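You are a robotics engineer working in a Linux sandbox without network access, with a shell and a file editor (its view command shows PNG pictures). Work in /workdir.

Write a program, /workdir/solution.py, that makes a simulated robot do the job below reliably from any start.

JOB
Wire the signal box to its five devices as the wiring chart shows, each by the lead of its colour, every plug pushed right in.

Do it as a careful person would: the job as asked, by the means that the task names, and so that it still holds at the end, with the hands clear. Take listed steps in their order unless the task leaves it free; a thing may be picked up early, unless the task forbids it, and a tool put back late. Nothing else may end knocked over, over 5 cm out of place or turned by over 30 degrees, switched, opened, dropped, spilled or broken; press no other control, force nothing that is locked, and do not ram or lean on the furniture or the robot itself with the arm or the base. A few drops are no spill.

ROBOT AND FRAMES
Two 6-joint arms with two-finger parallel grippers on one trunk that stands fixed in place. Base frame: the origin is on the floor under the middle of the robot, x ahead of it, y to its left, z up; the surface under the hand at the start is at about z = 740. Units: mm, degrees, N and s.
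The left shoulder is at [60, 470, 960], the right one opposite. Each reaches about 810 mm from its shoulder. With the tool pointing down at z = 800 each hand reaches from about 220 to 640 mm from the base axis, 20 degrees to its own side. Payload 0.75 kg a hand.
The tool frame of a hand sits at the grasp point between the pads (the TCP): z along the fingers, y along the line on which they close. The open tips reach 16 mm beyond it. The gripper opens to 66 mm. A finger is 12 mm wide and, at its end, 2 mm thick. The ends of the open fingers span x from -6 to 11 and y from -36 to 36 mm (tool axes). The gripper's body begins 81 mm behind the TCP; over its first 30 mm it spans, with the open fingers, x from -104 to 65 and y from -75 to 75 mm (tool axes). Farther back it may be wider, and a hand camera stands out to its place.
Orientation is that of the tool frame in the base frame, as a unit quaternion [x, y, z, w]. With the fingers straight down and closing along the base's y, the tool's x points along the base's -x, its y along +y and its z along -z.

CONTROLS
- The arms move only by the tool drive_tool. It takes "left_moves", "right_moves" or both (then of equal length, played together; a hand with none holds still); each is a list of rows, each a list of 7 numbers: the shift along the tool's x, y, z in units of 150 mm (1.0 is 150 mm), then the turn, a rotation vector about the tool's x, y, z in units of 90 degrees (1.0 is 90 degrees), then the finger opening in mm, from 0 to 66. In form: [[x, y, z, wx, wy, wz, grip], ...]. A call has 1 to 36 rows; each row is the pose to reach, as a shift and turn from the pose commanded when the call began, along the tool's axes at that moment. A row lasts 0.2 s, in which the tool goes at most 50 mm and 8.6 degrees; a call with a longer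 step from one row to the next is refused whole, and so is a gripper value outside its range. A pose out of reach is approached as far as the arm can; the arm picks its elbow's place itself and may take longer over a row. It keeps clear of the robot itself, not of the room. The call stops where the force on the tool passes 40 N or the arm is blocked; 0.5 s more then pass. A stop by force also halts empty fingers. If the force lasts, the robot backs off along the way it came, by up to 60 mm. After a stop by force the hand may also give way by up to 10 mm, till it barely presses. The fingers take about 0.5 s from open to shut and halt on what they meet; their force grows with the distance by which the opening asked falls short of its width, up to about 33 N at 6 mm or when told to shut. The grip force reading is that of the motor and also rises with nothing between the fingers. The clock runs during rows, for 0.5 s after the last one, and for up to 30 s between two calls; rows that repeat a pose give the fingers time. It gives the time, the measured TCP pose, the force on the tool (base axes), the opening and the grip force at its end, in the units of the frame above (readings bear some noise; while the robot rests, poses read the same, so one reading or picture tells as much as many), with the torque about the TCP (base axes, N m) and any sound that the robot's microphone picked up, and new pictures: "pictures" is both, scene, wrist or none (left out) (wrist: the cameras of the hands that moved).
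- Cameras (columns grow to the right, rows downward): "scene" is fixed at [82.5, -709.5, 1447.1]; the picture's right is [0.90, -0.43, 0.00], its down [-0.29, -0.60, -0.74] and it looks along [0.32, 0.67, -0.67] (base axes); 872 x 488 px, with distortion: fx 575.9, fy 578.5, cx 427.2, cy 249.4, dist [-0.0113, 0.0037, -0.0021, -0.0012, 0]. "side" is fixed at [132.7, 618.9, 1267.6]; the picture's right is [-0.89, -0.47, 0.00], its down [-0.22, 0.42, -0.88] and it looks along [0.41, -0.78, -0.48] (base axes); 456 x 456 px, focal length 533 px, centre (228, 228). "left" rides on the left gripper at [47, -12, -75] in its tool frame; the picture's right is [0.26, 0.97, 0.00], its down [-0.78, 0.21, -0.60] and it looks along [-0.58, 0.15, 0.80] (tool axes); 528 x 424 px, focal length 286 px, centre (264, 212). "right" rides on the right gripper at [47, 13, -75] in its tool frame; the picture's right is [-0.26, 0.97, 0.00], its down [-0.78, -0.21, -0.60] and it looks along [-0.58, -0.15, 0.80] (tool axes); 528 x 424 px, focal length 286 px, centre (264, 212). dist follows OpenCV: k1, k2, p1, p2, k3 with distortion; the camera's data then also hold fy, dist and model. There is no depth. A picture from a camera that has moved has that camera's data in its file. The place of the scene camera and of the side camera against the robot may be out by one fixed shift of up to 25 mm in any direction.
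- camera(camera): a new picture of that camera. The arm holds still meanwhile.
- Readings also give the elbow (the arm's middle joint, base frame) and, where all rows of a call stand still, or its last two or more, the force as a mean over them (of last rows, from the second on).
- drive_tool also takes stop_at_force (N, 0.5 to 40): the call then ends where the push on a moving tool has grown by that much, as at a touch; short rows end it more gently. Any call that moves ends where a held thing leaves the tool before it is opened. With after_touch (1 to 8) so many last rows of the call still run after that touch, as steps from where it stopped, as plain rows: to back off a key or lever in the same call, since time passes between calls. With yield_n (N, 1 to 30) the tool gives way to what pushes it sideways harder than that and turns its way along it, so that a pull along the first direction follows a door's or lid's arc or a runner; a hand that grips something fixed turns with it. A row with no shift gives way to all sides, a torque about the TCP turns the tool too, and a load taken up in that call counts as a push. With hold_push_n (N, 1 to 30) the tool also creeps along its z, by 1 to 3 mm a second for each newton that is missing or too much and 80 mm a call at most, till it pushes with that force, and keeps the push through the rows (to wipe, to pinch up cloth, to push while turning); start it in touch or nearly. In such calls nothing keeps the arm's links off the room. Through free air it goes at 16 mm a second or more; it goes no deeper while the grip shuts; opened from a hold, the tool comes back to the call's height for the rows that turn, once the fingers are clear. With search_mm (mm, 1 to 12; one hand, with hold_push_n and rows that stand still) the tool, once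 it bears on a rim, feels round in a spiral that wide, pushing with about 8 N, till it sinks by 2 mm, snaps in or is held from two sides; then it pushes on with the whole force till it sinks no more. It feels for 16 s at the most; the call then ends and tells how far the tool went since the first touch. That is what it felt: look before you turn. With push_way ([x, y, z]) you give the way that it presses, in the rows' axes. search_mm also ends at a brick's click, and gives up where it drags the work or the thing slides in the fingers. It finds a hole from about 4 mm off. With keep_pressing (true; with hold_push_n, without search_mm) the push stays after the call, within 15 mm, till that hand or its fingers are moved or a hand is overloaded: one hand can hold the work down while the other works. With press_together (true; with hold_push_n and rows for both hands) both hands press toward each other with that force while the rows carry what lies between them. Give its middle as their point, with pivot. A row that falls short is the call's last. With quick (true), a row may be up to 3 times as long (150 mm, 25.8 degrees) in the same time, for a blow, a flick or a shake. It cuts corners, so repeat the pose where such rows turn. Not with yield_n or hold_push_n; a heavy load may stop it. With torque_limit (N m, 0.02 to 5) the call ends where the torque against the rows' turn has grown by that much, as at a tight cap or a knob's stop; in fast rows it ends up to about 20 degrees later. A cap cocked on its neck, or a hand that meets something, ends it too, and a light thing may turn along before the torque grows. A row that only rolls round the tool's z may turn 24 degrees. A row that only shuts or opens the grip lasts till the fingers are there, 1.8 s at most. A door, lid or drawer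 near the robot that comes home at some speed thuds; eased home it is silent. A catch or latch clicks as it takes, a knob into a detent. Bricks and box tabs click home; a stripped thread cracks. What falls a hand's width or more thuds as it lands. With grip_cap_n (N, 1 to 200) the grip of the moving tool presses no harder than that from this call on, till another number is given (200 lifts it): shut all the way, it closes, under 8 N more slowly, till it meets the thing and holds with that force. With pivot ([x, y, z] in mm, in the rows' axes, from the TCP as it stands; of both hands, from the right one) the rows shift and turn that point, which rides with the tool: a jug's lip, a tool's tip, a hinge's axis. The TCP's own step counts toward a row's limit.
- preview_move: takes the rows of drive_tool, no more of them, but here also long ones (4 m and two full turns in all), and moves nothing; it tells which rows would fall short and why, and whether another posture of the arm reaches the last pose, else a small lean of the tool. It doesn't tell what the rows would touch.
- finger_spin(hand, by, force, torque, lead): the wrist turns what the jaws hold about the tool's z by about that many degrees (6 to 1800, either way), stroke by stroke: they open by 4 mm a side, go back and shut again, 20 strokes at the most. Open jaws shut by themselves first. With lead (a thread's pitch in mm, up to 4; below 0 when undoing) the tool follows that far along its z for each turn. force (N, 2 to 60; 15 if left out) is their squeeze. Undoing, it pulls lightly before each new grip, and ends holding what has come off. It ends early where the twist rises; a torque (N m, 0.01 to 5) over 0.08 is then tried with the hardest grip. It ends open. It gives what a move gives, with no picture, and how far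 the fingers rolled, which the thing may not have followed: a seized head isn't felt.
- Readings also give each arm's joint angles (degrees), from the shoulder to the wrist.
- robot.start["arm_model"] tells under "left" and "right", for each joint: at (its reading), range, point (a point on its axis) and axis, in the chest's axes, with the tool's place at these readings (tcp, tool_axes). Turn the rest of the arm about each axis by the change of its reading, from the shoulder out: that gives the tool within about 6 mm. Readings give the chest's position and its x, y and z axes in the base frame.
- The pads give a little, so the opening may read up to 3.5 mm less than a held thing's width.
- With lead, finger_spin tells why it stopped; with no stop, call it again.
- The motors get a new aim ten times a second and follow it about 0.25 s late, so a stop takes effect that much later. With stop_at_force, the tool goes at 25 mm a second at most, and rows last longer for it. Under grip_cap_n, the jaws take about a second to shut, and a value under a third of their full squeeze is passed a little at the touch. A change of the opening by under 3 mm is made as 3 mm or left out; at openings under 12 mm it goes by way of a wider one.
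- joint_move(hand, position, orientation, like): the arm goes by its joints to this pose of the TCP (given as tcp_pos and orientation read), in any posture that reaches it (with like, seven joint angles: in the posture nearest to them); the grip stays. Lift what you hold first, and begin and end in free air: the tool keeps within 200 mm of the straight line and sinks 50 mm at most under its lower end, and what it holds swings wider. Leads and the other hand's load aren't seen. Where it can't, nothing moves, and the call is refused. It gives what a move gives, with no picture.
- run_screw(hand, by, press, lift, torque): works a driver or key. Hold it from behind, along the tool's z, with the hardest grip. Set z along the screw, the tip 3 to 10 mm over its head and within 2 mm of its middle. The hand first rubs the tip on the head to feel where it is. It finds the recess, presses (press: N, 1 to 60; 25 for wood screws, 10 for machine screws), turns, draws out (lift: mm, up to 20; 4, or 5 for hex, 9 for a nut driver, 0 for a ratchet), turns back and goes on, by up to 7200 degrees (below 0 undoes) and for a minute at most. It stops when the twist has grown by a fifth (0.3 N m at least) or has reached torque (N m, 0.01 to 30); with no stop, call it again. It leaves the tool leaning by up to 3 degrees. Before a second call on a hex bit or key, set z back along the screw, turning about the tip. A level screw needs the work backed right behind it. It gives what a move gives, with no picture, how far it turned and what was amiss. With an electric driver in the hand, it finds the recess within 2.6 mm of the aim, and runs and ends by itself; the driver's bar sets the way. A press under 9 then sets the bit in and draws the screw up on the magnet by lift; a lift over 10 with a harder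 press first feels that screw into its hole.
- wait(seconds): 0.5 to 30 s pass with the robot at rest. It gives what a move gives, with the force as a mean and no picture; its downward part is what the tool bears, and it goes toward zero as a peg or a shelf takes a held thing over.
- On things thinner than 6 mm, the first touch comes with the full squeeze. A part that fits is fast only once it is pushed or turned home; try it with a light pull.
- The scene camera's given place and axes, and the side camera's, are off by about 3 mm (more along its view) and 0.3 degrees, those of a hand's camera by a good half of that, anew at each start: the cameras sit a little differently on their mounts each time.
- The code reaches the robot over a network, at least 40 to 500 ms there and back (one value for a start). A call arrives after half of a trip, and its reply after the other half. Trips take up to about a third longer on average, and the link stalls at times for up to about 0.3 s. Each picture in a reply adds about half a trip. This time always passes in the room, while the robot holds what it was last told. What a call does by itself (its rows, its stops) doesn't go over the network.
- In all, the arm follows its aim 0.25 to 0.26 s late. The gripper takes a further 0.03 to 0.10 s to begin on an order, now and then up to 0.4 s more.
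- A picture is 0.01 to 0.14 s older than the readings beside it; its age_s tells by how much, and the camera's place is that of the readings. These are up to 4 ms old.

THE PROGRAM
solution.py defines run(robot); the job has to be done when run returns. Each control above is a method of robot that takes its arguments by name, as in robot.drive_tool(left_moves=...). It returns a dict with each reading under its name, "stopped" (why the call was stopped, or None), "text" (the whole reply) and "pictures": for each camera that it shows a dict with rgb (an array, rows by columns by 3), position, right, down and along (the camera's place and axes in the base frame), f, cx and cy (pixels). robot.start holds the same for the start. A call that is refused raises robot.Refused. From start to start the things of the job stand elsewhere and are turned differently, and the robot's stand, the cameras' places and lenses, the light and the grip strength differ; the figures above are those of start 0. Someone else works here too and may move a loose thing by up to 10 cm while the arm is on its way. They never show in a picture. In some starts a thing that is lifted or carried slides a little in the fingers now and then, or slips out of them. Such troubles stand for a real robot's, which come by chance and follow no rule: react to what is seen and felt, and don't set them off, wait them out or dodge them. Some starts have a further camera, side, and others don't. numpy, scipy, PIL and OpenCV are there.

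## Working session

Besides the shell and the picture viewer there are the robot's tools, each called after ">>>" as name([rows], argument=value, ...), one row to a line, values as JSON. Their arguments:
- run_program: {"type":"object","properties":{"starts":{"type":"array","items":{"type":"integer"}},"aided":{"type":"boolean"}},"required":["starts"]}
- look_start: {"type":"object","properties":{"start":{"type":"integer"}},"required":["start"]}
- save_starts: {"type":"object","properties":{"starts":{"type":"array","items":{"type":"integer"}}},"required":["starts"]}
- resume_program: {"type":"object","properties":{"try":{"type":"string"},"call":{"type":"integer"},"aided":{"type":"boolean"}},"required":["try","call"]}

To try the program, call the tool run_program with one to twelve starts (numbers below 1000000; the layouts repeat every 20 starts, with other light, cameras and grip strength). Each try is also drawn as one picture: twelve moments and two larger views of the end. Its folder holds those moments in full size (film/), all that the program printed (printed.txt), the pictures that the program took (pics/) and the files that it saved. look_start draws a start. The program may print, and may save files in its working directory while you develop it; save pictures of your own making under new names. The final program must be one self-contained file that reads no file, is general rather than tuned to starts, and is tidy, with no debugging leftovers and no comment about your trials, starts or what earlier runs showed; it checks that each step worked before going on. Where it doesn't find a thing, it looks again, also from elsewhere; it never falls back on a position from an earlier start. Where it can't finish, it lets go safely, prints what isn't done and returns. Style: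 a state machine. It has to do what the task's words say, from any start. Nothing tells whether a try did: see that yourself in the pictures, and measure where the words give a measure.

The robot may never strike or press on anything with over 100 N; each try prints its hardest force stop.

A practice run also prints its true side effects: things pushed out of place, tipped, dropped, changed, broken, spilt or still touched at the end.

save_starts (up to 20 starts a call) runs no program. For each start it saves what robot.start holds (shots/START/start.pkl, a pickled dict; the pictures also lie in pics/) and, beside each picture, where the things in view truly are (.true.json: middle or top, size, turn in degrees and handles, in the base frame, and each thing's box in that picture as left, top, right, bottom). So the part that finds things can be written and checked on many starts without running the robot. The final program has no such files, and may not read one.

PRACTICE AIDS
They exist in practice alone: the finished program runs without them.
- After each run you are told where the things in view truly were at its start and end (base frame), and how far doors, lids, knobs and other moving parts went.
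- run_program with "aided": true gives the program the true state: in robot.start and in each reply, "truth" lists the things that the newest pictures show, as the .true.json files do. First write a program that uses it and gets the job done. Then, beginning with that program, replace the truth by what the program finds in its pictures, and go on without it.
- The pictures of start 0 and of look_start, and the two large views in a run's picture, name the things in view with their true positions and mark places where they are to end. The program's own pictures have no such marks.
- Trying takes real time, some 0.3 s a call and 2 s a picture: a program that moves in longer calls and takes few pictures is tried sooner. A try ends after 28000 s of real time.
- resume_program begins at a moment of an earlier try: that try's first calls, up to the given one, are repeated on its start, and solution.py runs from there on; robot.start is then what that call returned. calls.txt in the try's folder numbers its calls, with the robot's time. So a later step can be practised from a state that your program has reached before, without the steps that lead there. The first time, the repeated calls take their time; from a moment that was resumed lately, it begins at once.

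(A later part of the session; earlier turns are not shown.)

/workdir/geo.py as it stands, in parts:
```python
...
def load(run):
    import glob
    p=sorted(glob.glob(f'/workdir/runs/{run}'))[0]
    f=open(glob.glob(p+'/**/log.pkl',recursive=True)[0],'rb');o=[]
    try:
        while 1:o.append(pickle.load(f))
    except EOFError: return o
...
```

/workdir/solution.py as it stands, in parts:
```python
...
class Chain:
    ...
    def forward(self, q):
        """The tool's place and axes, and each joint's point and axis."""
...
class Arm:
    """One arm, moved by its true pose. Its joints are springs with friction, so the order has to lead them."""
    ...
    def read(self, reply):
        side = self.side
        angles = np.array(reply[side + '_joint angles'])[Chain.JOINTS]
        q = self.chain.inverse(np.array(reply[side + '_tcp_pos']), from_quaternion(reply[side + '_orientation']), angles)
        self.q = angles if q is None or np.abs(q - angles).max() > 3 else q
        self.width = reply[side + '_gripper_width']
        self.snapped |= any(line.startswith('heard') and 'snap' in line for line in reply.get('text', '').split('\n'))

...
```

>>> run_program(starts=[41,43,45,33,34,35,36,37,46,58], aided=true)

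```text
start 41: the program ran to its end; ended at 532 s after 374 calls; force stops 0; side effects: none; picture: runs/020_start41/film.png
truly, at the start (base frame, mm): green lead middle [291.0, 161.0, 743.0]; green plug middle [425.0, 168.0, 748.0], turned -101.0 degrees; green plug middle [412.0, 104.0, 748.0], turned -101.0 degrees; yellow lead middle [343.0, 80.0, 743.0]; yellow plug middle [481.0, 72.0, 748.0], turned -115.0 degrees; yellow plug middle [453.0, 13.0, 748.0], turned -115.0 degrees; blue lead middle [354.0, -278.0, 743.0]; blue plug middle [488.0, -263.0, 748.0], turned -97.0 degrees; blue plug middle [479.0, -328.0, 748.0], turned -97.0 degrees; orange lead middle [335.0, -155.0, 743.0]; orange plug middle [433.0, -63.0, 748.0], turned -61.0 degrees; orange plug middle [465.0, -121.0, 748.0], turned -61.0 degrees; red lead middle [323.0, -398.0, 743.0]; red plug middle [454.0, -371.0, 748.0], turned -93.0 degrees; red plug middle [451.0, -437.0, 748.0], turned -93.0 degrees; wiring chart middle [747.0, -142.0, 908.0], turned -93.0 degrees
truly, at the end (base frame, mm): green lead middle [305.0, 53.0, 743.0]; green plug middle [425.0, 169.0, 748.0], turned -51.0 degrees; green plug middle [422.0, -34.0, 748.0], turned -101.0 degrees; yellow lead middle [370.0, 39.0, 743.0]; yellow plug middle [503.0, 73.0, 748.0], turned -101.0 degrees; yellow plug middle [495.0, 14.0, 748.0], turned -95.0 degrees; blue lead middle [387.0, -280.0, 751.0]; blue plug middle [490.0, -262.0, 748.0], turned -107.0 degrees; blue plug middle [534.0, -290.0, 782.0], turned -90.0 degrees; orange lead middle [409.0, -282.0, 762.0]; orange plug middle [534.0, -200.0, 782.0], turned -91.0 degrees; orange plug middle [533.0, -364.0, 782.0], turned -91.0 degrees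; red lead middle [426.0, -299.0, 764.0]; red plug middle [534.0, -160.0, 782.0], turned -90.0 degrees; red plug middle [534.0, -440.0, 782.0], turned -90.0 degrees; wiring chart middle [747.0, -142.0, 908.0], turned -93.0 degrees
The hand could not go back to its rest: a place is out of reach
Not done: the yellow lead is not plugged into 3.
Not done: the yellow lead is not plugged into DOOR.
Not done: the green lead is not plugged into 1.
Not done: the green lead is not plugged into CHUCK.
Not done: the blue lead is not plugged into 2.
END 5 375 calls

start 43: the program ran to its end; ended at 552 s after 353 calls; force stops 0; side effects: none; picture: runs/020_start43/film.png
truly, at the start (base frame, mm): green lead middle [364.0, 185.0, 743.0]; green plug middle [488.0, 236.0, 748.0], turned -82.0 degrees; green plug middle [498.0, 170.0, 748.0], turned -82.0 degrees; yellow lead middle [324.0, 50.0, 743.0]; yellow plug middle [456.0, 79.0, 748.0], turned -92.0 degrees; yellow plug middle [454.0, 13.0, 748.0], turned -92.0 degrees; blue lead middle [380.0, -265.0, 744.0]; blue plug middle [498.0, -240.0, 748.0], turned -101.0 degrees; blue plug middle [521.0, -303.0, 748.0], turned -96.0 degrees; orange lead middle [327.0, -198.0, 743.0]; orange plug middle [433.0, -113.0, 748.0], turned -64.0 degrees; orange plug middle [456.0, -170.0, 748.0], turned -67.0 degrees; red lead middle [353.0, -456.0, 743.0]; red plug middle [481.0, -416.0, 748.0], turned -87.0 degrees; red plug middle [485.0, -482.0, 748.0], turned -87.0 degrees; wiring chart middle [753.0, -106.0, 908.0], turned -89.0 degrees
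truly, at the end (base frame, mm): green lead middle [406.0, 8.0, 762.0]; green plug middle [533.0, 60.0, 782.0], turned -90.0 degrees; green plug middle [533.0, -40.0, 782.0], turned -90.0 degrees; yellow lead middle [425.0, 14.0, 762.0]; yellow plug middle [533.0, 150.0, 782.0], turned -90.0 degrees; yellow plug middle [533.0, -120.0, 782.0], turned -90.0 degrees; blue lead middle [414.0, -191.0, 761.0]; blue plug middle [533.0, -80.0, 782.0], turned -90.0 degrees; blue plug middle [533.0, -290.0, 782.0], turned -90.0 degrees; orange lead middle [435.0, -275.0, 776.0]; orange plug middle [533.0, -200.0, 781.0], turned -91.0 degrees; orange plug middle [533.0, -365.0, 782.0], turned 90.0 degrees; red lead middle [425.0, -299.0, 767.0]; red plug middle [533.0, -160.0, 782.0], turned -90.0 degrees; red plug middle [533.0, -440.0, 782.0], turned -90.0 degrees
END 10 354 calls

start 45: the program ran to its end; ended at 806 s after 421 calls; force stops 0; side effects: none; picture: runs/020_start45/film.png
truly, at the start (base frame, mm): green lead middle [276.0, 116.0, 743.0]; green plug middle [409.0, 143.0, 748.0], turned -94.0 degrees; green plug middle [404.0, 77.0, 748.0], turned -95.0 degrees; yellow lead middle [360.0, 78.0, 744.0]; yellow plug middle [490.0, 45.0, 748.0], turned -119.0 degrees; yellow plug middle [459.0, -13.0, 748.0], turned -119.0 degrees; blue lead middle [270.0, -227.0, 743.0]; blue plug middle [396.0, -180.0, 748.0], turned -85.0 degrees; blue plug middle [403.0, -244.0, 748.0], turned -83.0 degrees; orange lead middle [369.0, -161.0, 743.0]; orange plug middle [461.0, -142.0, 748.0], turned -55.0 degrees; orange plug middle [499.0, -197.0, 748.0], turned -56.0 degrees; red lead middle [316.0, -391.0, 743.0]; red plug middle [431.0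, -320.0, 748.0], turned -73.0 degrees; red plug middle [451.0, -383.0, 748.0], turned -73.0 degrees; wiring chart middle [752.0, -105.0, 908.0], turned -86.0 degrees
truly, at the end (base frame, mm): green lead middle [406.0, 5.0, 760.0]; green plug middle [533.0, 60.0, 782.0], turned -90.0 degrees; green plug middle [533.0, -40.0, 782.0], turned -91.0 degrees; yellow lead middle [425.0, 15.0, 763.0]; yellow plug middle [533.0, 150.0, 782.0], turned -90.0 degrees; yellow plug middle [533.0, -120.0, 782.0], turned -90.0 degrees; blue lead middle [415.0, -187.0, 760.0]; blue plug middle [533.0, -80.0, 782.0], turned -88.0 degrees; blue plug middle [534.0, -290.0, 782.0], turned -90.0 degrees; orange lead middle [429.0, -244.0, 763.0]; orange plug middle [533.0, -199.0, 782.0], turned -91.0 degrees; orange plug middle [534.0, -365.0, 782.0], turned -91.0 degrees; red lead middle [427.0, -298.0, 761.0]; red plug middle [533.0, -160.0, 782.0], turned -90.0 degrees; red plug middle [534.0, -440.0, 782.0], turned -90.0 degrees
END 10 422 calls

start 33: the program ran to its end; ended at 891 s after 502 calls; force stops 2, the hardest at 40 N; side effects: none; picture: runs/020_start33/film.png
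truly, at the start (base frame, mm): green lead middle [325.0, 119.0, 744.0]; green plug middle [444.0, 180.0, 748.0], turned -76.0 degrees; green plug middle [461.0, 116.0, 748.0], turned -79.0 degrees; yellow lead middle [283.0, 49.0, 744.0]; yellow plug middle [413.0, 12.0, 748.0], turned -119.0 degrees; yellow plug middle [380.0, -45.0, 748.0], turned -121.0 degrees; blue lead middle [303.0, -255.0, 743.0]; blue plug middle [433.0, -220.0, 748.0], turned -89.0 degrees; blue plug middle [434.0, -286.0, 748.0], turned -89.0 degrees; orange lead middle [349.0, -91.0, 743.0]; orange plug middle [484.0, -85.0, 748.0], turned -102.0 degrees; orange plug middle [470.0, -150.0, 748.0], turned -102.0 degrees; red lead middle [365.0, -467.0, 743.0]; red plug middle [462.0, -373.0, 748.0], turned -60.0 degrees; red plug middle [495.0, -431.0, 748.0], turned -60.0 degrees; wiring chart middle [750.0, -116.0, 908.0], turned -95.0 degrees
truly, at the end (base frame, mm): green lead middle [429.0, -14.0, 761.0]; green plug middle [533.0, -40.0, 782.0], turned -91.0 degrees; green plug middle [533.0, 60.0, 782.0], turned -90.0 degrees; yellow lead middle [450.0, 16.0, 770.0]; yellow plug middle [533.0, 150.0, 782.0], turned -91.0 degrees; yellow plug middle [533.0, -120.0, 781.0], turned -89.0 degrees; blue lead middle [425.0, -211.0, 764.0]; blue plug middle [533.0, -80.0, 782.0], turned -89.0 degrees; blue plug middle [533.0, -290.0, 782.0], turned -90.0 degrees; orange lead middle [415.0, -273.0, 766.0]; orange plug middle [533.0, -200.0, 782.0], turned -90.0 degrees; orange plug middle [533.0, -365.0, 782.0], turned -90.0 degrees; red lead middle [427.0, -289.0, 765.0]; red plug middle [533.0, -160.0, 782.0], turned -89.0 degrees; red plug middle [533.0, -440.0, 782.0], turned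 -91.0 degrees
END 10 503 calls

start 34: the program ran to its end; ended at 669 s after 428 calls; force stops 0; side effects: none; picture: runs/020_start34/film.png
truly, at the start (base frame, mm): green lead middle [347.0, 127.0, 743.0]; green plug middle [466.0, 189.0, 748.0], turned -77.0 degrees; green plug middle [481.0, 124.0, 748.0], turned -77.0 degrees; yellow lead middle [306.0, 26.0, 743.0]; yellow plug middle [432.0, 75.0, 748.0], turned -83.0 degrees; yellow plug middle [440.0, 9.0, 748.0], turned -83.0 degrees; blue lead middle [293.0, -250.0, 743.0]; blue plug middle [426.0, -232.0, 748.0], turned -97.0 degrees; blue plug middle [418.0, -298.0, 748.0], turned -97.0 degrees; orange lead middle [312.0, -136.0, 743.0]; orange plug middle [439.0, -91.0, 748.0], turned -85.0 degrees; orange plug middle [445.0, -157.0, 748.0], turned -85.0 degrees; red lead middle [336.0, -365.0, 743.0]; red plug middle [470.0, -350.0, 748.0], turned -98.0 degrees; red plug middle [461.0, -416.0, 748.0], turned -98.0 degrees; wiring chart middle [764.0, -123.0, 908.0], turned -96.0 degrees
truly, at the end (base frame, mm): green lead middle [405.0, 10.0, 762.0]; green plug middle [533.0, 60.0, 782.0], turned -90.0 degrees; green plug middle [533.0, -39.0, 782.0], turned -93.0 degrees; yellow lead middle [425.0, 14.0, 761.0]; yellow plug middle [533.0, 150.0, 782.0], turned -89.0 degrees; yellow plug middle [533.0, -120.0, 782.0], turned -90.0 degrees; blue lead middle [416.0, -203.0, 765.0]; blue plug middle [533.0, -80.0, 782.0], turned -89.0 degrees; blue plug middle [533.0, -290.0, 782.0], turned -90.0 degrees; orange lead middle [420.0, -261.0, 763.0]; orange plug middle [534.0, -200.0, 782.0], turned -90.0 degrees; orange plug middle [533.0, -365.0, 782.0], turned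 -91.0 degrees; red lead middle [425.0, -299.0, 767.0]; red plug middle [533.0, -160.0, 782.0], turned -90.0 degrees; red plug middle [533.0, -440.0, 782.0], turned -90.0 degrees
END 10 429 calls

start 35: the program ran to its end; ended at 761 s after 406 calls; force stops 0; side effects: none; picture: runs/020_start35/film.png
truly, at the start (base frame, mm): green lead middle [363.0, 176.0, 743.0]; green plug middle [495.0, 202.0, 748.0], turned -93.0 degrees; green plug middle [492.0, 136.0, 748.0], turned -93.0 degrees; yellow lead middle [282.0, 14.0, 743.0]; yellow plug middle [411.0, 43.0, 748.0], turned -93.0 degrees; yellow plug middle [413.0, -18.0, 748.0], turned -93.0 degrees; blue lead middle [346.0, -199.0, 743.0]; blue plug middle [479.0, -220.0, 748.0], turned -113.0 degrees; blue plug middle [453.0, -281.0, 748.0], turned -113.0 degrees; orange lead middle [353.0, -2.0, 746.0]; orange plug middle [501.0, -18.0, 748.0], turned -107.0 degrees; orange plug middle [447.0, -80.0, 748.0], turned -106.0 degrees; red lead middle [364.0, -426.0, 743.0]; red plug middle [487.0, -371.0, 748.0], turned -80.0 degrees; red plug middle [499.0, -437.0, 748.0], turned -80.0 degrees
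truly, at the end (base frame, mm): green lead middle [405.0, 10.0, 761.0]; green plug middle [533.0, 60.0, 782.0], turned -90.0 degrees; green plug middle [532.0, -39.0, 782.0], turned -91.0 degrees; yellow lead middle [423.0, 15.0, 765.0]; yellow plug middle [533.0, 150.0, 782.0], turned -89.0 degrees; yellow plug middle [533.0, -119.0, 782.0], turned -91.0 degrees; blue lead middle [415.0, -183.0, 758.0]; blue plug middle [533.0, -80.0, 782.0], turned -90.0 degrees; blue plug middle [534.0, -290.0, 782.0], turned -90.0 degrees; orange lead middle [409.0, -281.0, 761.0]; orange plug middle [534.0, -200.0, 782.0], turned -90.0 degrees; orange plug middle [533.0, -364.0, 782.0], turned -91.0 degrees; red lead middle [427.0, -299.0, 761.0]; red plug middle [533.0, -160.0, 782.0], turned -90.0 degrees; red plug middle [534.0, -440.0, 782.0], turned -90.0 degrees
END 10 407 calls

start 36: the program ran to its end; ended at 675 s after 370 calls; force stops 1, the hardest at 45 N; side effects: none; picture: runs/020_start36/film.png
truly, at the start (base frame, mm): green lead middle [272.0, 9.0, 743.0]; green plug middle [379.0, 91.0, 748.0], turned -67.0 degrees; green plug middle [405.0, 31.0, 748.0], turned -65.0 degrees; yellow lead middle [373.0, 42.0, 744.0]; yellow plug middle [495.0, 101.0, 748.0], turned -111.0 degrees; yellow plug middle [471.0, 40.0, 748.0], turned -111.0 degrees; blue lead middle [269.0, -236.0, 746.0]; blue plug middle [393.0, -183.0, 748.0], turned -75.0 degrees; blue plug middle [403.0, -242.0, 748.0], turned -81.0 degrees; orange lead middle [370.0, -247.0, 743.0]; orange plug middle [469.0, -156.0, 748.0], turned -61.0 degrees; orange plug middle [500.0, -214.0, 748.0], turned -62.0 degrees; red lead middle [285.0, -291.0, 744.0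]; red plug middle [417.0, -322.0, 748.0], turned -118.0 degrees; red plug middle [384.0, -379.0, 748.0], turned -115.0 degrees
truly, at the end (base frame, mm): green lead middle [406.0, 11.0, 761.0]; green plug middle [533.0, 60.0, 782.0], turned -90.0 degrees; green plug middle [533.0, -40.0, 782.0], turned -90.0 degrees; yellow lead middle [439.0, -10.0, 768.0]; yellow plug middle [533.0, 150.0, 782.0], turned -89.0 degrees; yellow plug middle [534.0, -120.0, 782.0], turned -90.0 degrees; blue lead middle [433.0, -184.0, 764.0]; blue plug middle [534.0, -290.0, 782.0], turned -91.0 degrees; blue plug middle [533.0, -80.0, 782.0], turned -90.0 degrees; orange lead middle [410.0, -281.0, 759.0]; orange plug middle [534.0, -200.0, 782.0], turned -90.0 degrees; orange plug middle [534.0, -365.0, 782.0], turned -90.0 degrees; red lead middle [427.0, -299.0, 761.0]; red plug middle [534.0, -160.0, 782.0], turned -90.0 degrees; red plug middle [534.0, -440.0, 782.0], turned -90.0 degrees
END 10 371 calls

start 37: the program ran to its end; ended at 673 s after 409 calls; force stops 0; side effects: none; picture: runs/020_start37/film.png
truly, at the start (base frame, mm): green lead middle [365.0, 115.0, 745.0]; green plug middle [457.0, 196.0, 748.0], turned -66.0 degrees; green plug middle [496.0, 167.0, 748.0], turned -58.0 degrees; yellow lead middle [280.0, 48.0, 745.0]; yellow plug middle [400.0, 4.0, 748.0], turned -130.0 degrees; yellow plug middle [373.0, -57.0, 748.0], turned -123.0 degrees; blue lead middle [315.0, -215.0, 743.0]; blue plug middle [450.0, -209.0, 748.0], turned -101.0 degrees; blue plug middle [437.0, -273.0, 748.0], turned -101.0 degrees; orange lead middle [362.0, 37.0, 743.0]; orange plug middle [492.0, 2.0, 748.0], turned -124.0 degrees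; orange plug middle [458.0, -57.0, 748.0], turned -117.0 degrees; red lead middle [294.0, -377.0, 743.0]; red plug middle [429.0, -377.0, 748.0], turned -104.0 degrees; red plug middle [413.0, -441.0, 748.0], turned -104.0 degrees
truly, at the end (base frame, mm): green lead middle [407.0, 20.0, 761.0]; green plug middle [533.0, 60.0, 782.0], turned -90.0 degrees; green plug middle [533.0, -39.0, 782.0], turned -92.0 degrees; yellow lead middle [443.0, 22.0, 772.0]; yellow plug middle [533.0, -120.0, 783.0], turned -90.0 degrees; yellow plug middle [533.0, 150.0, 782.0], turned -94.0 degrees; blue lead middle [419.0, -192.0, 762.0]; blue plug middle [533.0, -80.0, 782.0], turned -89.0 degrees; blue plug middle [533.0, -290.0, 782.0], turned -90.0 degrees; orange lead middle [427.0, -238.0, 764.0]; orange plug middle [533.0, -199.0, 782.0], turned -92.0 degrees; orange plug middle [533.0, -364.0, 782.0], turned -92.0 degrees; red lead middle [427.0, -301.0, 761.0]; red plug middle [533.0, -160.0, 782.0], turned -90.0 degrees; red plug middle [533.0, -440.0, 782.0], turned -90.0 degrees
END 10 410 calls

start 46: the program ran to its end; ended at 783 s after 417 calls; force stops 0; side effects: none; picture: runs/020_start46/film.png
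truly, at the start (base frame, mm): green lead middle [345.0, 233.0, 743.0]; green plug middle [476.0, 202.0, 748.0], turned -117.0 degrees; green plug middle [446.0, 144.0, 748.0], turned -117.0 degrees; yellow lead middle [356.0, 77.0, 743.0]; yellow plug middle [490.0, 67.0, 748.0], turned -109.0 degrees; yellow plug middle [469.0, 4.0, 748.0], turned -109.0 degrees; blue lead middle [305.0, -237.0, 743.0]; blue plug middle [438.0, -221.0, 748.0], turned -97.0 degrees; blue plug middle [430.0, -286.0, 748.0], turned -97.0 degrees; orange lead middle [331.0, -24.0, 743.0]; orange plug middle [463.0, -47.0, 748.0], turned -114.0 degrees; orange plug middle [436.0, -107.0, 748.0], turned -114.0 degrees; red lead middle [275.0, -402.0, 743.0]; red plug middle [389.0, -331.0, 748.0], turned -72.0 degrees; red plug middle [409.0, -393.0, 748.0], turned -72.0 degrees; wiring chart middle [746.0, -106.0, 908.0], turned -89.0 degrees
truly, at the end (base frame, mm): green lead middle [406.0, 10.0, 762.0]; green plug middle [533.0, 61.0, 782.0], turned -92.0 degrees; green plug middle [533.0, -40.0, 782.0], turned -91.0 degrees; yellow lead middle [425.0, 15.0, 761.0]; yellow plug middle [533.0, 150.0, 782.0], turned -90.0 degrees; yellow plug middle [533.0, -120.0, 782.0], turned -90.0 degrees; blue lead middle [414.0, -182.0, 761.0]; blue plug middle [533.0, -80.0, 782.0], turned -91.0 degrees; blue plug middle [533.0, -290.0, 782.0], turned -90.0 degrees; orange lead middle [410.0, -281.0, 761.0]; orange plug middle [533.0, -200.0, 782.0], turned -90.0 degrees; orange plug middle [533.0, -365.0, 782.0], turned -90.0 degrees; red lead middle [425.0, -299.0, 768.0]; red plug middle [533.0, -160.0, 783.0], turned -90.0 degrees; red plug middle [533.0, -440.0, 782.0], turned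 -91.0 degrees
END 10 418 calls

start 58: the program ran to its end; ended at 640 s after 374 calls; force stops 0; side effects: none; picture: runs/020_start58/film.png
truly, at the start (base frame, mm): green lead middle [354.0, 81.0, 745.0]; green plug middle [460.0, 155.0, 748.0], turned -76.0 degrees; green plug middle [493.0, 94.0, 748.0], turned -70.0 degrees; yellow lead middle [352.0, 45.0, 744.0]; yellow plug middle [481.0, 27.0, 748.0], turned -111.0 degrees; yellow plug middle [469.0, -23.0, 748.0], turned -107.0 degrees; blue lead middle [347.0, -257.0, 743.0]; blue plug middle [482.0, -259.0, 748.0], turned -105.0 degrees; blue plug middle [465.0, -323.0, 748.0], turned -105.0 degrees; orange lead middle [332.0, -113.0, 743.0]; orange plug middle [466.0, -95.0, 748.0], turned -97.0 degrees; orange plug middle [458.0, -161.0, 748.0], turned -97.0 degrees; red lead middle [297.0, -465.0, 743.0]; red plug middle [397.0, -374.0, 748.0], turned -62.0 degrees; red plug middle [428.0, -432.0, 748.0], turned -62.0 degrees
truly, at the end (base frame, mm): green lead middle [431.0, 48.0, 765.0]; green plug middle [533.0, 60.0, 782.0], turned -91.0 degrees; green plug middle [532.0, -39.0, 782.0], turned -93.0 degrees; yellow lead middle [434.0, 8.0, 764.0]; yellow plug middle [533.0, 150.0, 783.0], turned -89.0 degrees; yellow plug middle [533.0, -120.0, 782.0], turned -90.0 degrees; blue lead middle [422.0, -209.0, 763.0]; blue plug middle [533.0, -80.0, 781.0], turned -89.0 degrees; blue plug middle [533.0, -290.0, 782.0], turned -90.0 degrees; orange lead middle [414.0, -260.0, 764.0]; orange plug middle [533.0, -200.0, 781.0], turned -90.0 degrees; orange plug middle [533.0, -365.0, 782.0], turned -91.0 degrees; red lead middle [432.0, -280.0, 767.0]; red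 plug middle [533.0, -160.0, 781.0], turned -90.0 degrees; red plug middle [533.0, -440.0, 782.0], turned -91.0 degrees
END 10 375 calls
```

```bash
cd /workdir; grep -n "TROUBLE" runs/020_start41/states.txt | wc -l; grep -n -m1 "TROUBLE" runs/020_start41/states.txt; n=$(grep -n -m1 "TROUBLE" runs/020_start41/states.txt | cut -d: -f1); sed -n "$((n-22)),$((n+8))p" runs/020_start41/states.txt | cut -c1-170; tail -n 4 runs/020_start41/states.txt
```

```text
61
75:193 let_go TROUBLE Trouble('a place is out of reach')
136 r feel      6c  0.0s > push  tip [ 6.9  0.5 -0.1] F [-19.9  -5.    1.6] snap False
139 r push      3c  0.0s > release  tip [12.   0.5 -0.1] F [-29.5  -6.3   2.9] snap True
      gap 5 -1.2
143 r release   4c  0.4s > choose  
143 r choose    0c  0.0s > approach  green->1 [ 408  103] -11 own 0.91 CROSSED pinch [ 73  45  70  46]
145 l approach  2c  0.6s > plan  green->1 [ 408  103] -11 own 0.95 CROSSED pinch [ 62  55  53  53]
145 l plan      0c  0.0s > tug  
157 l tug      12c  0.2s > let_go  at [ 307.5  123.1  748. ] w 5.3
161 l let_go    4c  0.5s > choose  
161 l choose    0c  0.0s > approach  yellow->3 [ 433   20] -22 own 0.87 pinch [ 0  0  0  0]
162 l approach  1c  0.4s > plan  yellow->3 [ 433   20] -21 own 0.99 pinch [ 0  0  0  0]
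162 l plan      0c  0.3s > grasp  tilt 20 where -9.5 spot [390. -20.] -34
168 l grasp     6c  0.0s > let_go  w 26.1
172 l let_go    4c  0.1s > choose  
172 l choose    0c  0.0s > approach  green->1 [ 397  131] 3 own 0.93 pinch [ 0  0  0  0]
173 l approach  1c  0.6s > plan  green->1 [ 397  131] 3 own 0.94 pinch [ 0  0  0  0]
173 l plan      0c  0.0s > grasp  tilt 20 where -9.5 roll -20.0
182 l grasp     9c  0.0s > carry  w 14.9
183 l carry     1c  0.0s > aim  
185 l aim       2c  0.5s > put_aside  hole [-0.  -0.2] held [-13.2   1.4  18.2] [ 0.  -7.8  0.9]
187 l put_aside  2c  0.0s > lay_down  
190 l lay_down  3c  0.0s > let_go  
193 let_go TROUBLE Trouble('a place is out of reach')
194 l recover   1c  0.0s > let_go  
196 let_go TROUBLE Trouble('a place is out of reach')
197 l recover   1c  0.0s > let_go  
199 let_go TROUBLE Trouble('a place is out of reach')
200 l recover   1c  0.0s > let_go  
202 let_go TROUBLE Trouble('a place is out of reach')
203 l recover   1c  0.0s > let_go  
205 let_go TROUBLE Trouble('a place is out of reach')
370 let_go TROUBLE Trouble('a place is out of reach')
371 l recover   1c  0.0s > let_go  
373 let_go TROUBLE Trouble('a place is out of reach')
END ['4', '5', 'AIR', 'LAMP', 'STOP']
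```

View /workdir/runs/020_start41/film.png

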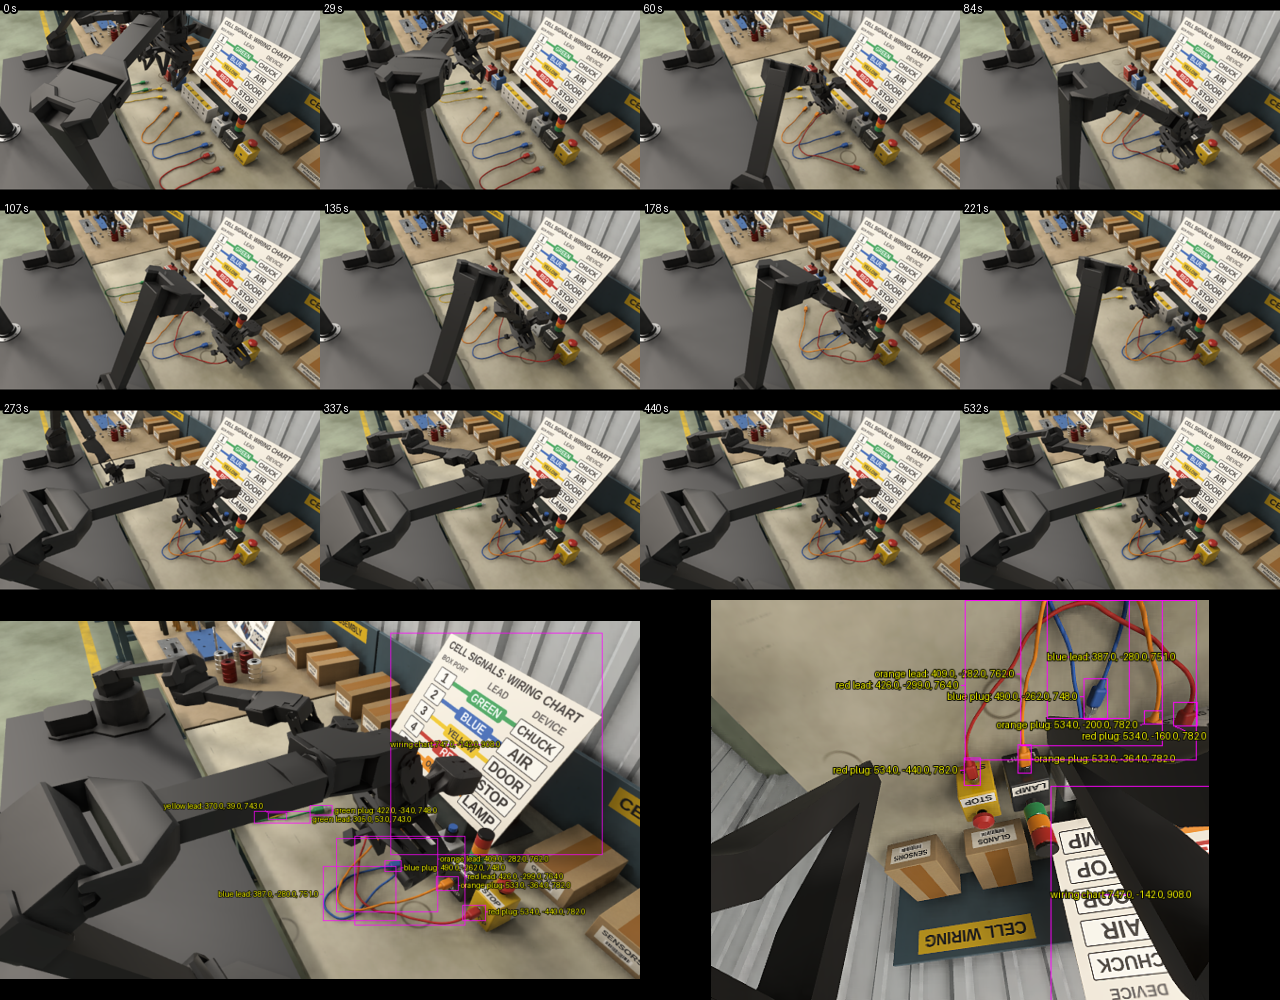

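```bash
cd /workdir; cat > m2.py <<'E'
from geo import *
import solution as S, types, pickle
L=load('020_start41')
a=S.Arm(types.SimpleNamespace(start=L[0][2]),'left')
P=a.chain.points; print(np.linalg.norm(P[2]-P[1]), np.linalg.norm(P[4]-P[2]), np.linalg.norm(a.chain.tcp-P[4]))
for i in (190,193):
    a.read(L[i][2]); p,R=a.chain.forward(a.q)[:2]
    print(i,a.q.round(),p.round(),[round(np.linalg.norm(p-(200+b)*R[:,2]-P[1])) for b in (0,60,80,118)])
for e in (0,10,15,20,25,30,33,40):
    q=a.q.copy(); q[2]=e; p,R=a.chain.forward(q)[:2]; print(e, round(np.linalg.norm(p-200*R[:,2]-P[1])))
print(a.chain.range)
for r in ('020_start35','020_start58'):
    L=load(r); last=None
    for i,x in enumerate(L):
        for t in x[2].get('truth',[]):
            m=t.get('middle') if isinstance(t,dict) else None
            if m and 'green plug' in str(t.get('name')) and abs(m[1]+40)<5 and m[2]>775 and m[0]>525:
                if m!=last: print(r,i,m)
                last=m
E
python m2.py; for s in 35 58; do grep -B5 "gap 1 " runs/020_start$s/states.txt | grep -E "plan|aim|feel|push|gap 1|regrasp" | cut -c1-130; done; grep -h TROUBLE runs/020_start{33,34,35,36,37,43,45,46,58}/states.txt | cut -c1-140
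```

```text
305.86601641895425 299.9828995126223 199.72829043478046
190 [ 60.  70.  23. -12.  85.  67.] [398. -36. 793.] [603, 607, 609, 616]
193 [ 61.  71.  20. -12.  91.  66.] [388. -33. 805.] [604, 612, 616, 625]
0 603
10 606
15 605
20 604
25 601
30 598
33 595
40 587
[[-175.  175.]
 [-104.   70.]
 [   2.  178.]
 [-175.  175.]
 [-105.  126.]
 [-175.  175.]]
222 l carry     1c  0.0s > aim  
224 l aim       2c  0.5s > feel  hole [ 0.1 -0. ] held [-9.6  0.5 15.7] [-0.  -1.6  1.6]
230 l feel      6c  0.0s > push  tip [ 6.7  0.9 -1.1] F [-16.6   6.2   1. ] snap False
233 l push      3c  0.0s > release  tip [13.1  0.5 -1.6] F [-32.4  15.7   3. ] snap True
      gap 1 -1.8
      gap 1 -1.0
179 l carry     1c  0.0s > aim  
181 l aim       2c  0.7s > feel  hole [ 0.2 -0.3] held [-11.3   1.3  14.6] [ 0.  -0.3  1.2]
187 l feel      6c  0.0s > push  tip [ 6.   0.2 -0.5] F [-15.3   8.8  -1. ] snap False
191 l push      4c  0.0s > release  tip [12.8  0.1 -0.6] F [-30.9  16.1   1.9] snap True
      gap 1 -1.1
      gap 1 -0.7
416 aim TROUBLE Trouble('the left arm was stopped in row 5 (left hand): the force on the tool passed its limit at 40 N (the readings are fro
294 grasp TROUBLE Trouble('the plug has slipped out')
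300 grasp TROUBLE Trouble('the right arm was stopped in row 6 (right hand): the force on the tool passed its limit at 45 N (the readings are
```

```bash
cd /workdir; python odd.py 020 | awk '/^== 020_start41/{skip=1} /^== 020_start43/{skip=0} !skip' | grep -v -E "approach 1c > choose|approach 2c > choose|choose 0c > inspect|inspect 11c|^END" | cut -c1-118 | head -170
```

```text
== 020_start33
 63 r approach 1c > plan red->4 [ 464 -374] 29 own 0.97 AHEAD pinch [ 0 0 0 0]
 63 r plan 0c > grasp tilt 13 where -9.5 spot [ 400. -370.] 34
 72 r grasp 9c > lay_down w 15.0
109 r approach 1c > plan blue->2 [ 444 -207] 28 own 0.98 AHEAD pinch [ 0 0 0 0]
109 r plan 0c > grasp tilt 20 where -9.5 spot [ 410. -130.] 34
118 r grasp 9c > lay_down w 15.0
263 l approach 1c > plan green->1 [ 486 142] 33 own 0.63 CROSSED pinch [ 58 67 66 61]
263 l plan 0c > tug 
275 l tug 12c > let_go at [ 378.9 25.6 748. ] w 4.8
307 l approach 1c > plan green->CHUCK [ 473 142] 44 own 0.60 CROSSED pinch [ 70 75 69 71]
307 l plan 0c > tug 
315 l tug 8c > let_go at [ 385.7 9. 748. ] w 25.8
319 l choose 0c > search CHUCK
320 l search 1c > choose 
321 l approach 1c > plan green->CHUCK [ 473 141] 47 own 0.57 CROSSED pinch [ 66 74 65 67]
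321 l plan 0c > grasp tilt 20 where -9.5 roll -0.0
331 l grasp 10c > carry w 15.0
334 l aim 2c > put_aside hole [ 0.2 0.1] held [-8.6 -0. 17.7] [ 0. 0. 0.]
336 l put_aside 2c > lay_down 
345 l approach 1c > plan green->CHUCK [ 456 57] 27 own 0.51 CROSSED pinch [ 71 65 89 59]
345 l plan 0c > grasp tilt 20 where -45.0 spot [ 430. 90.] 34
356 l grasp 11c > lay_down w 4.5
364 l choose 0c > peer green->CHUCK [ 428 56] 23 own 0.57 UNSURE CROSSED pinch [ 70 68 73 50]
366 l peer 2c > choose 
367 l approach 1c > plan green->CHUCK [ 427 56] 23 own 0.54 CROSSED pinch [ 70 65 79 63]
367 l plan 0c > grasp tilt 20 where -9.5 roll -0.0
377 l grasp 10c > carry w 15.0
380 l aim 2c > put_aside hole [ 0. 0.] held [-5.4 -0.1 18.5] [ 0. 0. 0.]
382 l put_aside 2c > lay_down 
391 l approach 1c > plan green->CHUCK [ 450 77] 12 own 0.94 pinch [ 14 44 73 5]
391 l plan 0c > grasp tilt 20 where -9.5 roll -0.0
401 l grasp 10c > carry w 15.0
404 l aim 2c > feel hole [-0. 0.2] held [-10.7 0.2 22.7] [-0. 0.5 0.1]
409 l feel 5c > push tip [ 5.6 0.6 0.2] F [-12.5 9.6 -0.1] snap False
415 l push 6c > aim tip [10.6 -0.4 0.4] F [-23.6 -2.7 -6.6] snap False
416 aim TROUBLE Trouble('the left arm was stopped in row 5 (left hand): the force on the tool passed its limit at 40 N
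417 l recover 1c > put_aside 
419 l put_aside 2c > lay_down 
 gap DOOR 2.9
453 l inspect 1c > regrasp 
460 l regrasp 7c > push w 15.0
466 l push 6c > release tip [ 10.7 0.4 0. ] F [-1.8 1.6 4.8] snap False
 gap 3 1.1
476 r inspect 6c > regrasp 
483 r regrasp 7c > push w 15.0
484 r push 1c > release tip [ 10.7 0. 0.1] F [-15.2 0.8 1.9] snap True
== 020_start34
  ok 150 r  blue->2  pinch [ 14  83   0  82] w 14.8 [0.0, -0.2, 0.2] feel 5
  ok 176 r  blue->AIR  pinch [ 0  0  0  0] w 14.8 [0.0, -0.7, 0.6] feel 26
262 r approach 1c > plan red->4 [ 466 -349] 8 own 0.98 AHEAD pinch [ 0 0 0 0]
262 r plan 0c > grasp tilt 20 where -9.5 spot [ 440. -400.] -10
271 r grasp 9c > lay_down w 14.8
280 r approach 1c > plan orange->LAMP [ 512 -146] 39 own 0.98 pinch [ 0 0 0 0]
280 r plan 0c > grasp tilt 20 where -45.0 spot [ 440. -120.] 34
291 r grasp 11c > lay_down w 2.9
  ok 300 r  orange->LAMP  pinch [ 0  3  0  8] w 14.8 [0.0, -1.8, 0.3] feel 35
 gap 5 None
387 r inspect 4c > choose 
387 r choose 0c > search 5
388 r search 1c > choose 
  ok 389 r  orange->5  pinch [   0   98    0  137] w 14.8 [0.0, 7.8, -0.4] feel 5
== 020_start35
 11 r approach 1c > plan orange->LAMP [443 -79] -16 own 0.99 AHEAD pinch [ 0 0 0 0]
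 11 r plan 0c > grasp tilt 20 where -9.5 spot [430. -50.] -6
 20 r grasp 9c > lay_down w 14.8
  ok 109 r  red->STOP  CROSSED pinch [  0   0  16   0] w 14.8 [0.0, 0.0, -0.4] feel 6
191 r choose 0c > search 3
193 l search 2c > choose 
194 l approach 1c > plan yellow->DOOR [ 409 43] -3 own 0.99 AHEAD pinch [ 0 0 3 0]
194 l plan 0c > grasp tilt 20 where -9.5 spot [370. -10.] -25
203 l grasp 9c > lay_down w 14.8
238 l approach 1c > plan yellow->DOOR [382 -3] -8 own 0.75 CROSSED pinch [ 47 66 57 20]
238 l plan 0c > grasp tilt 20 where -45.0 spot [360. -40.] -22
249 l grasp 11c > lay_down w 2.9
284 l approach 1c > plan yellow->DOOR [386 -30] -10 own 0.99 pinch [ 14 44 56 35]
284 l plan 0c > grasp tilt 20 where -9.5 roll -0.0
294 grasp TROUBLE Trouble('the plug has slipped out')
295 l recover 1c > let_go 
327 r approach 2c > plan yellow->3 [ 412 -125] -28 own 0.85 CROSSED pinch [ 55 0 93 0]
327 r plan 0c > grasp tilt 20 where -31.0 spot [410. -80.] -13
338 r grasp 11c > lay_down w 2.7
347 r approach 1c > plan yellow->3 [ 434 -127] -55 own 0.80 CROSSED pinch [ 92 0 0 0]
347 r plan 0c > grasp tilt 20 where -31.0 spot [ 430. -180.] -34
358 r grasp 11c > lay_down w 2.5
== 020_start36
 9 r choose 0c > search 1
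 11 l search 2c > choose 
 39 r approach 1c > plan blue->AIR [ 398 -248] 33 own 0.99 pinch [ 14 64 50 72]
 39 r plan 0c > grasp tilt 13 where -9.5 spot [ 350. -150.] 34
 49 r grasp 10c > lay_down w 14.8
216 r approach 2c > plan green->1 [ 402 33] 24 own 0.96 CROSSED pinch [ 25 0 44 35]
216 r plan 0c > grasp tilt 20 where -31.0 spot [400. -30.] 2
227 r grasp 11c > lay_down w 2.2
290 r approach 2c > plan yellow->3 [ 480 -114] -89 own 0.86 pinch [ 0 99 0 35]
290 r plan 0c > grasp tilt 5 where -9.5 spot [ 390. -100.] -34
300 grasp TROUBLE Trouble('the right arm was stopped in row 6 (right hand): the force on the tool passed its limit at 
301 r recover 1c > put_aside 
303 r put_aside 2c > lay_down 
344 r inspect 7c > regrasp 
351 r regrasp 7c > push w 14.8
352 r push 1c > release tip [11.4 -0.5 0.1] F [-30.9 -10.9 3.2] snap True
== 020_start37
 8 r choose 0c > peer yellow->3 [375 -59] -39 own 0.35 UNSURE pinch [ 0 0 6 0]
 10 r peer 2c > choose 
 11 r approach 1c > plan blue->2 [ 451 -207] -12 own 0.97 pinch [ 0 0 0 0]
 11 r plan 0c > grasp tilt 20 where -9.5 roll 0.0
 20 r grasp 9c > carry w 15.0
 23 r aim 2c > feel hole [-0. 0.1] held [-10.9 1. 13.4] [ 0. -0.1 1.7]
 31 r feel 8c > push tip [ 4.6 1.2 3.2] F [-13. 0.4 -8.1] snap False
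 37 r push 6c > aim tip [ 7.1 1.6 4.4] F [-27.6 0.5 -7. ] snap False
 40 r aim 3c > feel hole [ 0. 0.] held [-10.6 0.7 15.5] [-0.1 9.6 2.5]
 79 r feel 39c > push tip [ 6.9 1.5 2.3] F [-16.4 -5.9 1.6] snap False
 83 r push 4c > release tip [ 12.2 1.2 2.7] F [-27.4 -8.1 0.9] snap True
  ok 153 r  red->STOP  pinch [ 0  0  0  0] w 15.0 [0.0, 0.1, -0.3] feel 24
282 l choose 0c > peer green->CHUCK [ 431 115] 53 own 0.41 UNSURE pinch [ 0 0 0 0]
284 l peer 2c > choose 
312 r approach 2c > plan yellow->DOOR [ 415 -206] -64 own 0.65 CROSSED pinch [ 112 63 70 0]
312 r plan 0c > grasp tilt 20 where -45.0 spot [ 370. 100.] 34
323 r grasp 11c > lay_down w 2.8
  ok 361 r  yellow->3  CROSSED pinch [   0  110   59    0] w 15.0 [-0.0, 12.1, 0.5] feel 12
== 020_start43
 10 r approach 1c > plan orange->5 [ 431 -112] 26 own 0.99 AHEAD pinch [ 0 0 0 0]
 10 r plan 0c > grasp tilt 20 where -9.5 spot [410. -80.] 34
 19 r grasp 9c > lay_down w 14.8
 87 r approach 1c > plan orange->LAMP [ 470 -167] 40 own 0.99 pinch [ 3 38 0 34]
 87 r plan 0c > grasp tilt 20 where -9.5 roll 0.0
 96 r grasp 9c > carry w 15.2
 99 r aim 2c > put_aside hole [ 0. 0.] held [-15.8 -0.3 16.7] [ 0. -8.9 -2.1]
101 r put_aside 2c > lay_down 
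  ok 271 r  orange->LAMP  pinch [ 14   0  22   0] w 15.2 [0.0, -0.2, -0.8] feel 6
 gap 5 1.2
327 r inspect 4c > regrasp 
334 r regrasp 7c > push w 14.8
335 r push 1c > release tip [10.1 -0.3 0.5] F [-12.6 4.2 -7. ] snap True
== 020_start45
 37 r approach 1c > plan orange->LAMP [ 495 -197] 33 own 0.99 AHEAD pinch [ 0 0 0 26]
 37 r plan 0c > grasp tilt 20 where -9.5 spot [380. -90.] 34
 46 r grasp 9c > lay_down w 14.9
137 r approach 1c > plan orange->LAMP [344 -95] 22 own 0.99 pinch [ 14 0 43 0]
137 r plan 0c > grasp tilt 20 where -9.5 roll 0.0
144 r grasp 7c > let_go w 17.4
148 r choose 0c > peer orange->LAMP [348 -86] 30 own 1.00 UNSURE pinch [ 10 37 80 19]
150 r peer 2c > choose 
150 r choose 0c > search LAMP
159 l search 9c > choose 
160 l approach 1c > plan yellow->3 [456 -14] -28 own 0.99 pinch [ 0 0 0 0]
160 l plan 0c > grasp tilt 20 where -9.5 spot [410. -40.] -34
169 l grasp 9c > lay_down w 15.1
234 r approach 2c > plan yellow->3 [ 521 -140] -47 own 0.98 pinch [ 0 0 0 3]
234 r plan 0c > tug 
246 r tug 12c > let_go at [459.7 -72.1 748. ] w 2.8
251 r approach 1c > plan orange->5 [378 -79] 57 own 0.99 pinch [ 14 20 0 3]
251 r plan 0c > grasp tilt 20 where 7.5 spot [ 420. -150.] 28
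260 r grasp 9c > lay_down w 14.3
334 r approach 1c > plan yellow->3 [ 469 -108] -44 own 0.87 CROSSED pinch [ 31 0 116 0]
334 r plan 0c > grasp tilt 20 where -31.0 spot [410. -90.] -34
345 r grasp 11c > lay_down w 2.8
== 020_start46
 63 r approach 1c > plan orange->5 [456 -68] 61 own 0.99 pinch [ 0 0 0 0]
 63 r plan 0c > grasp tilt 20 where -9.5 roll 0.0
 72 r grasp 9c > carry w 14.8
 75 r aim 2c > feel hole [ 0.1 0.1] held [-9.8 0.5 15.2] [ 0. -0.1 0.6]
119 r feel 44c > aim tip [ 1.6 -1.5 -2. ] F [-3.3 7. -6.1] snap False
122 r aim 3c > feel hole [-0.5 0.4] held [-9.5 0.7 15.8] [-0. 4.3 1.2]
128 r feel 6c > push tip [ 6.4 1.7 -0.1] F [-9.2 0. -3.2] snap False
131 r push 3c > release tip [12.5 1.7 -0.6] F [-24.9 -4.4 -0.6] snap True
137 l approach 2c > plan yellow->3 [ 471 5] -18 own 0.98 pinch [ 0 0 1 0]
137 l plan 0c > grasp tilt 20 where -9.5 spot [420. -40.] -34
146 l grasp 9c > lay_down w 14.8
```

```bash
cd /workdir; cat g2.py | head -30; python - <<'E'
from geo import *
L=load('020_start35')
for x in L[::-1]:
    if x[2].get('truth'): print(type(x[2]['truth']), str(x[2]['truth'])[:700]); break
E
```

```text
"""true depth after release, and at the end"""
import glob,re,sys,pickle,collections,numpy as np
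Y={'DOOR':150,'CHUCK':60,'1':-40,'2':-80,'3':-120,'4':-160,'5':-200,'AIR':-290,'LAMP':-365,'STOP':-440}
C=collections.Counter();N=collections.defaultdict(collections.Counter)
for d in sorted(sum((glob.glob('runs/%s_*/states.txt'%r) for r in sys.argv[1:]),[])):
    S=open(d).read().split('\n');L=[]
    f=open(d[:-10]+'log.pkl','rb')
    try:
        while 1: L.append(pickle.load(f)[2].get('truth',[]))
    except EOFError: pass
    def x(j,s):
        P=[x['centre'][0] for x in L[j] if x['name'].endswith('plug') and abs(x['centre'][1]-Y[s])<5 and x['centre'][2]>770 and x['centre'][0]>515]
        return P[0] if P else None
    last={}
    for k,l in enumerate(S):
        m=re.match(r' +gap (\w+) (-?\d\S*)',l)
        if m and 'release' in S[k+1] and '> choose' in S[k+1]:
            i=int(S[k+1].split()[0]);s=m.group(1);last[s]=x(i,s)
            N[int(re.search(r'(\d+)c',S[k-1]).group(1)),'snap True' in S[k-1]][last[s]]+=1
    for s in last:
        e=next((x(j,s) for j in range(len(L)-1,0,-1) if x(j,s)),None);C[last[s],e]+=1
print(sorted(C.items(),key=str));print({k:dict(v) for k,v in sorted(N.items())})
<class 'list'> [{'name': 'green lead', 'centre': [405.0, 10.0, 761.0], 'corners': [[328.0, 32.0, 742.0], [329.0, -12.0, 744.0], [504.0, -38.0, 783.0], [505.0, 60.0, 782.0]], 'top_z': 783.0}, {'name': 'green plug', 'centre': [533.0, 60.0, 782.0], 'size': [16.0, 16.0, 45.0], 'yaw': -90.0, 'tilt': 90, 'foot_top_z': [774.0, 790.0]}, {'name': 'green plug', 'centre': [532.0, -39.0, 782.0], 'size': [16.0, 16.0, 45.0], 'yaw': -91.0, 'tilt': 89, 'foot_top_z': [772.0, 793.0]}, {'name': 'yellow lead', 'centre': [423.0, 15.0, 765.0], 'corners': [[406.0, 88.0, 762.0], [432.0, -84.0, 767.0], [505.0, -119.0, 781.0], [505.0, 150.0, 782.0]], 'top_z': 782.0}, {'name': 'yellow plug', 'centre':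 [533.0, 150.0, 782.0], 'size': 
```

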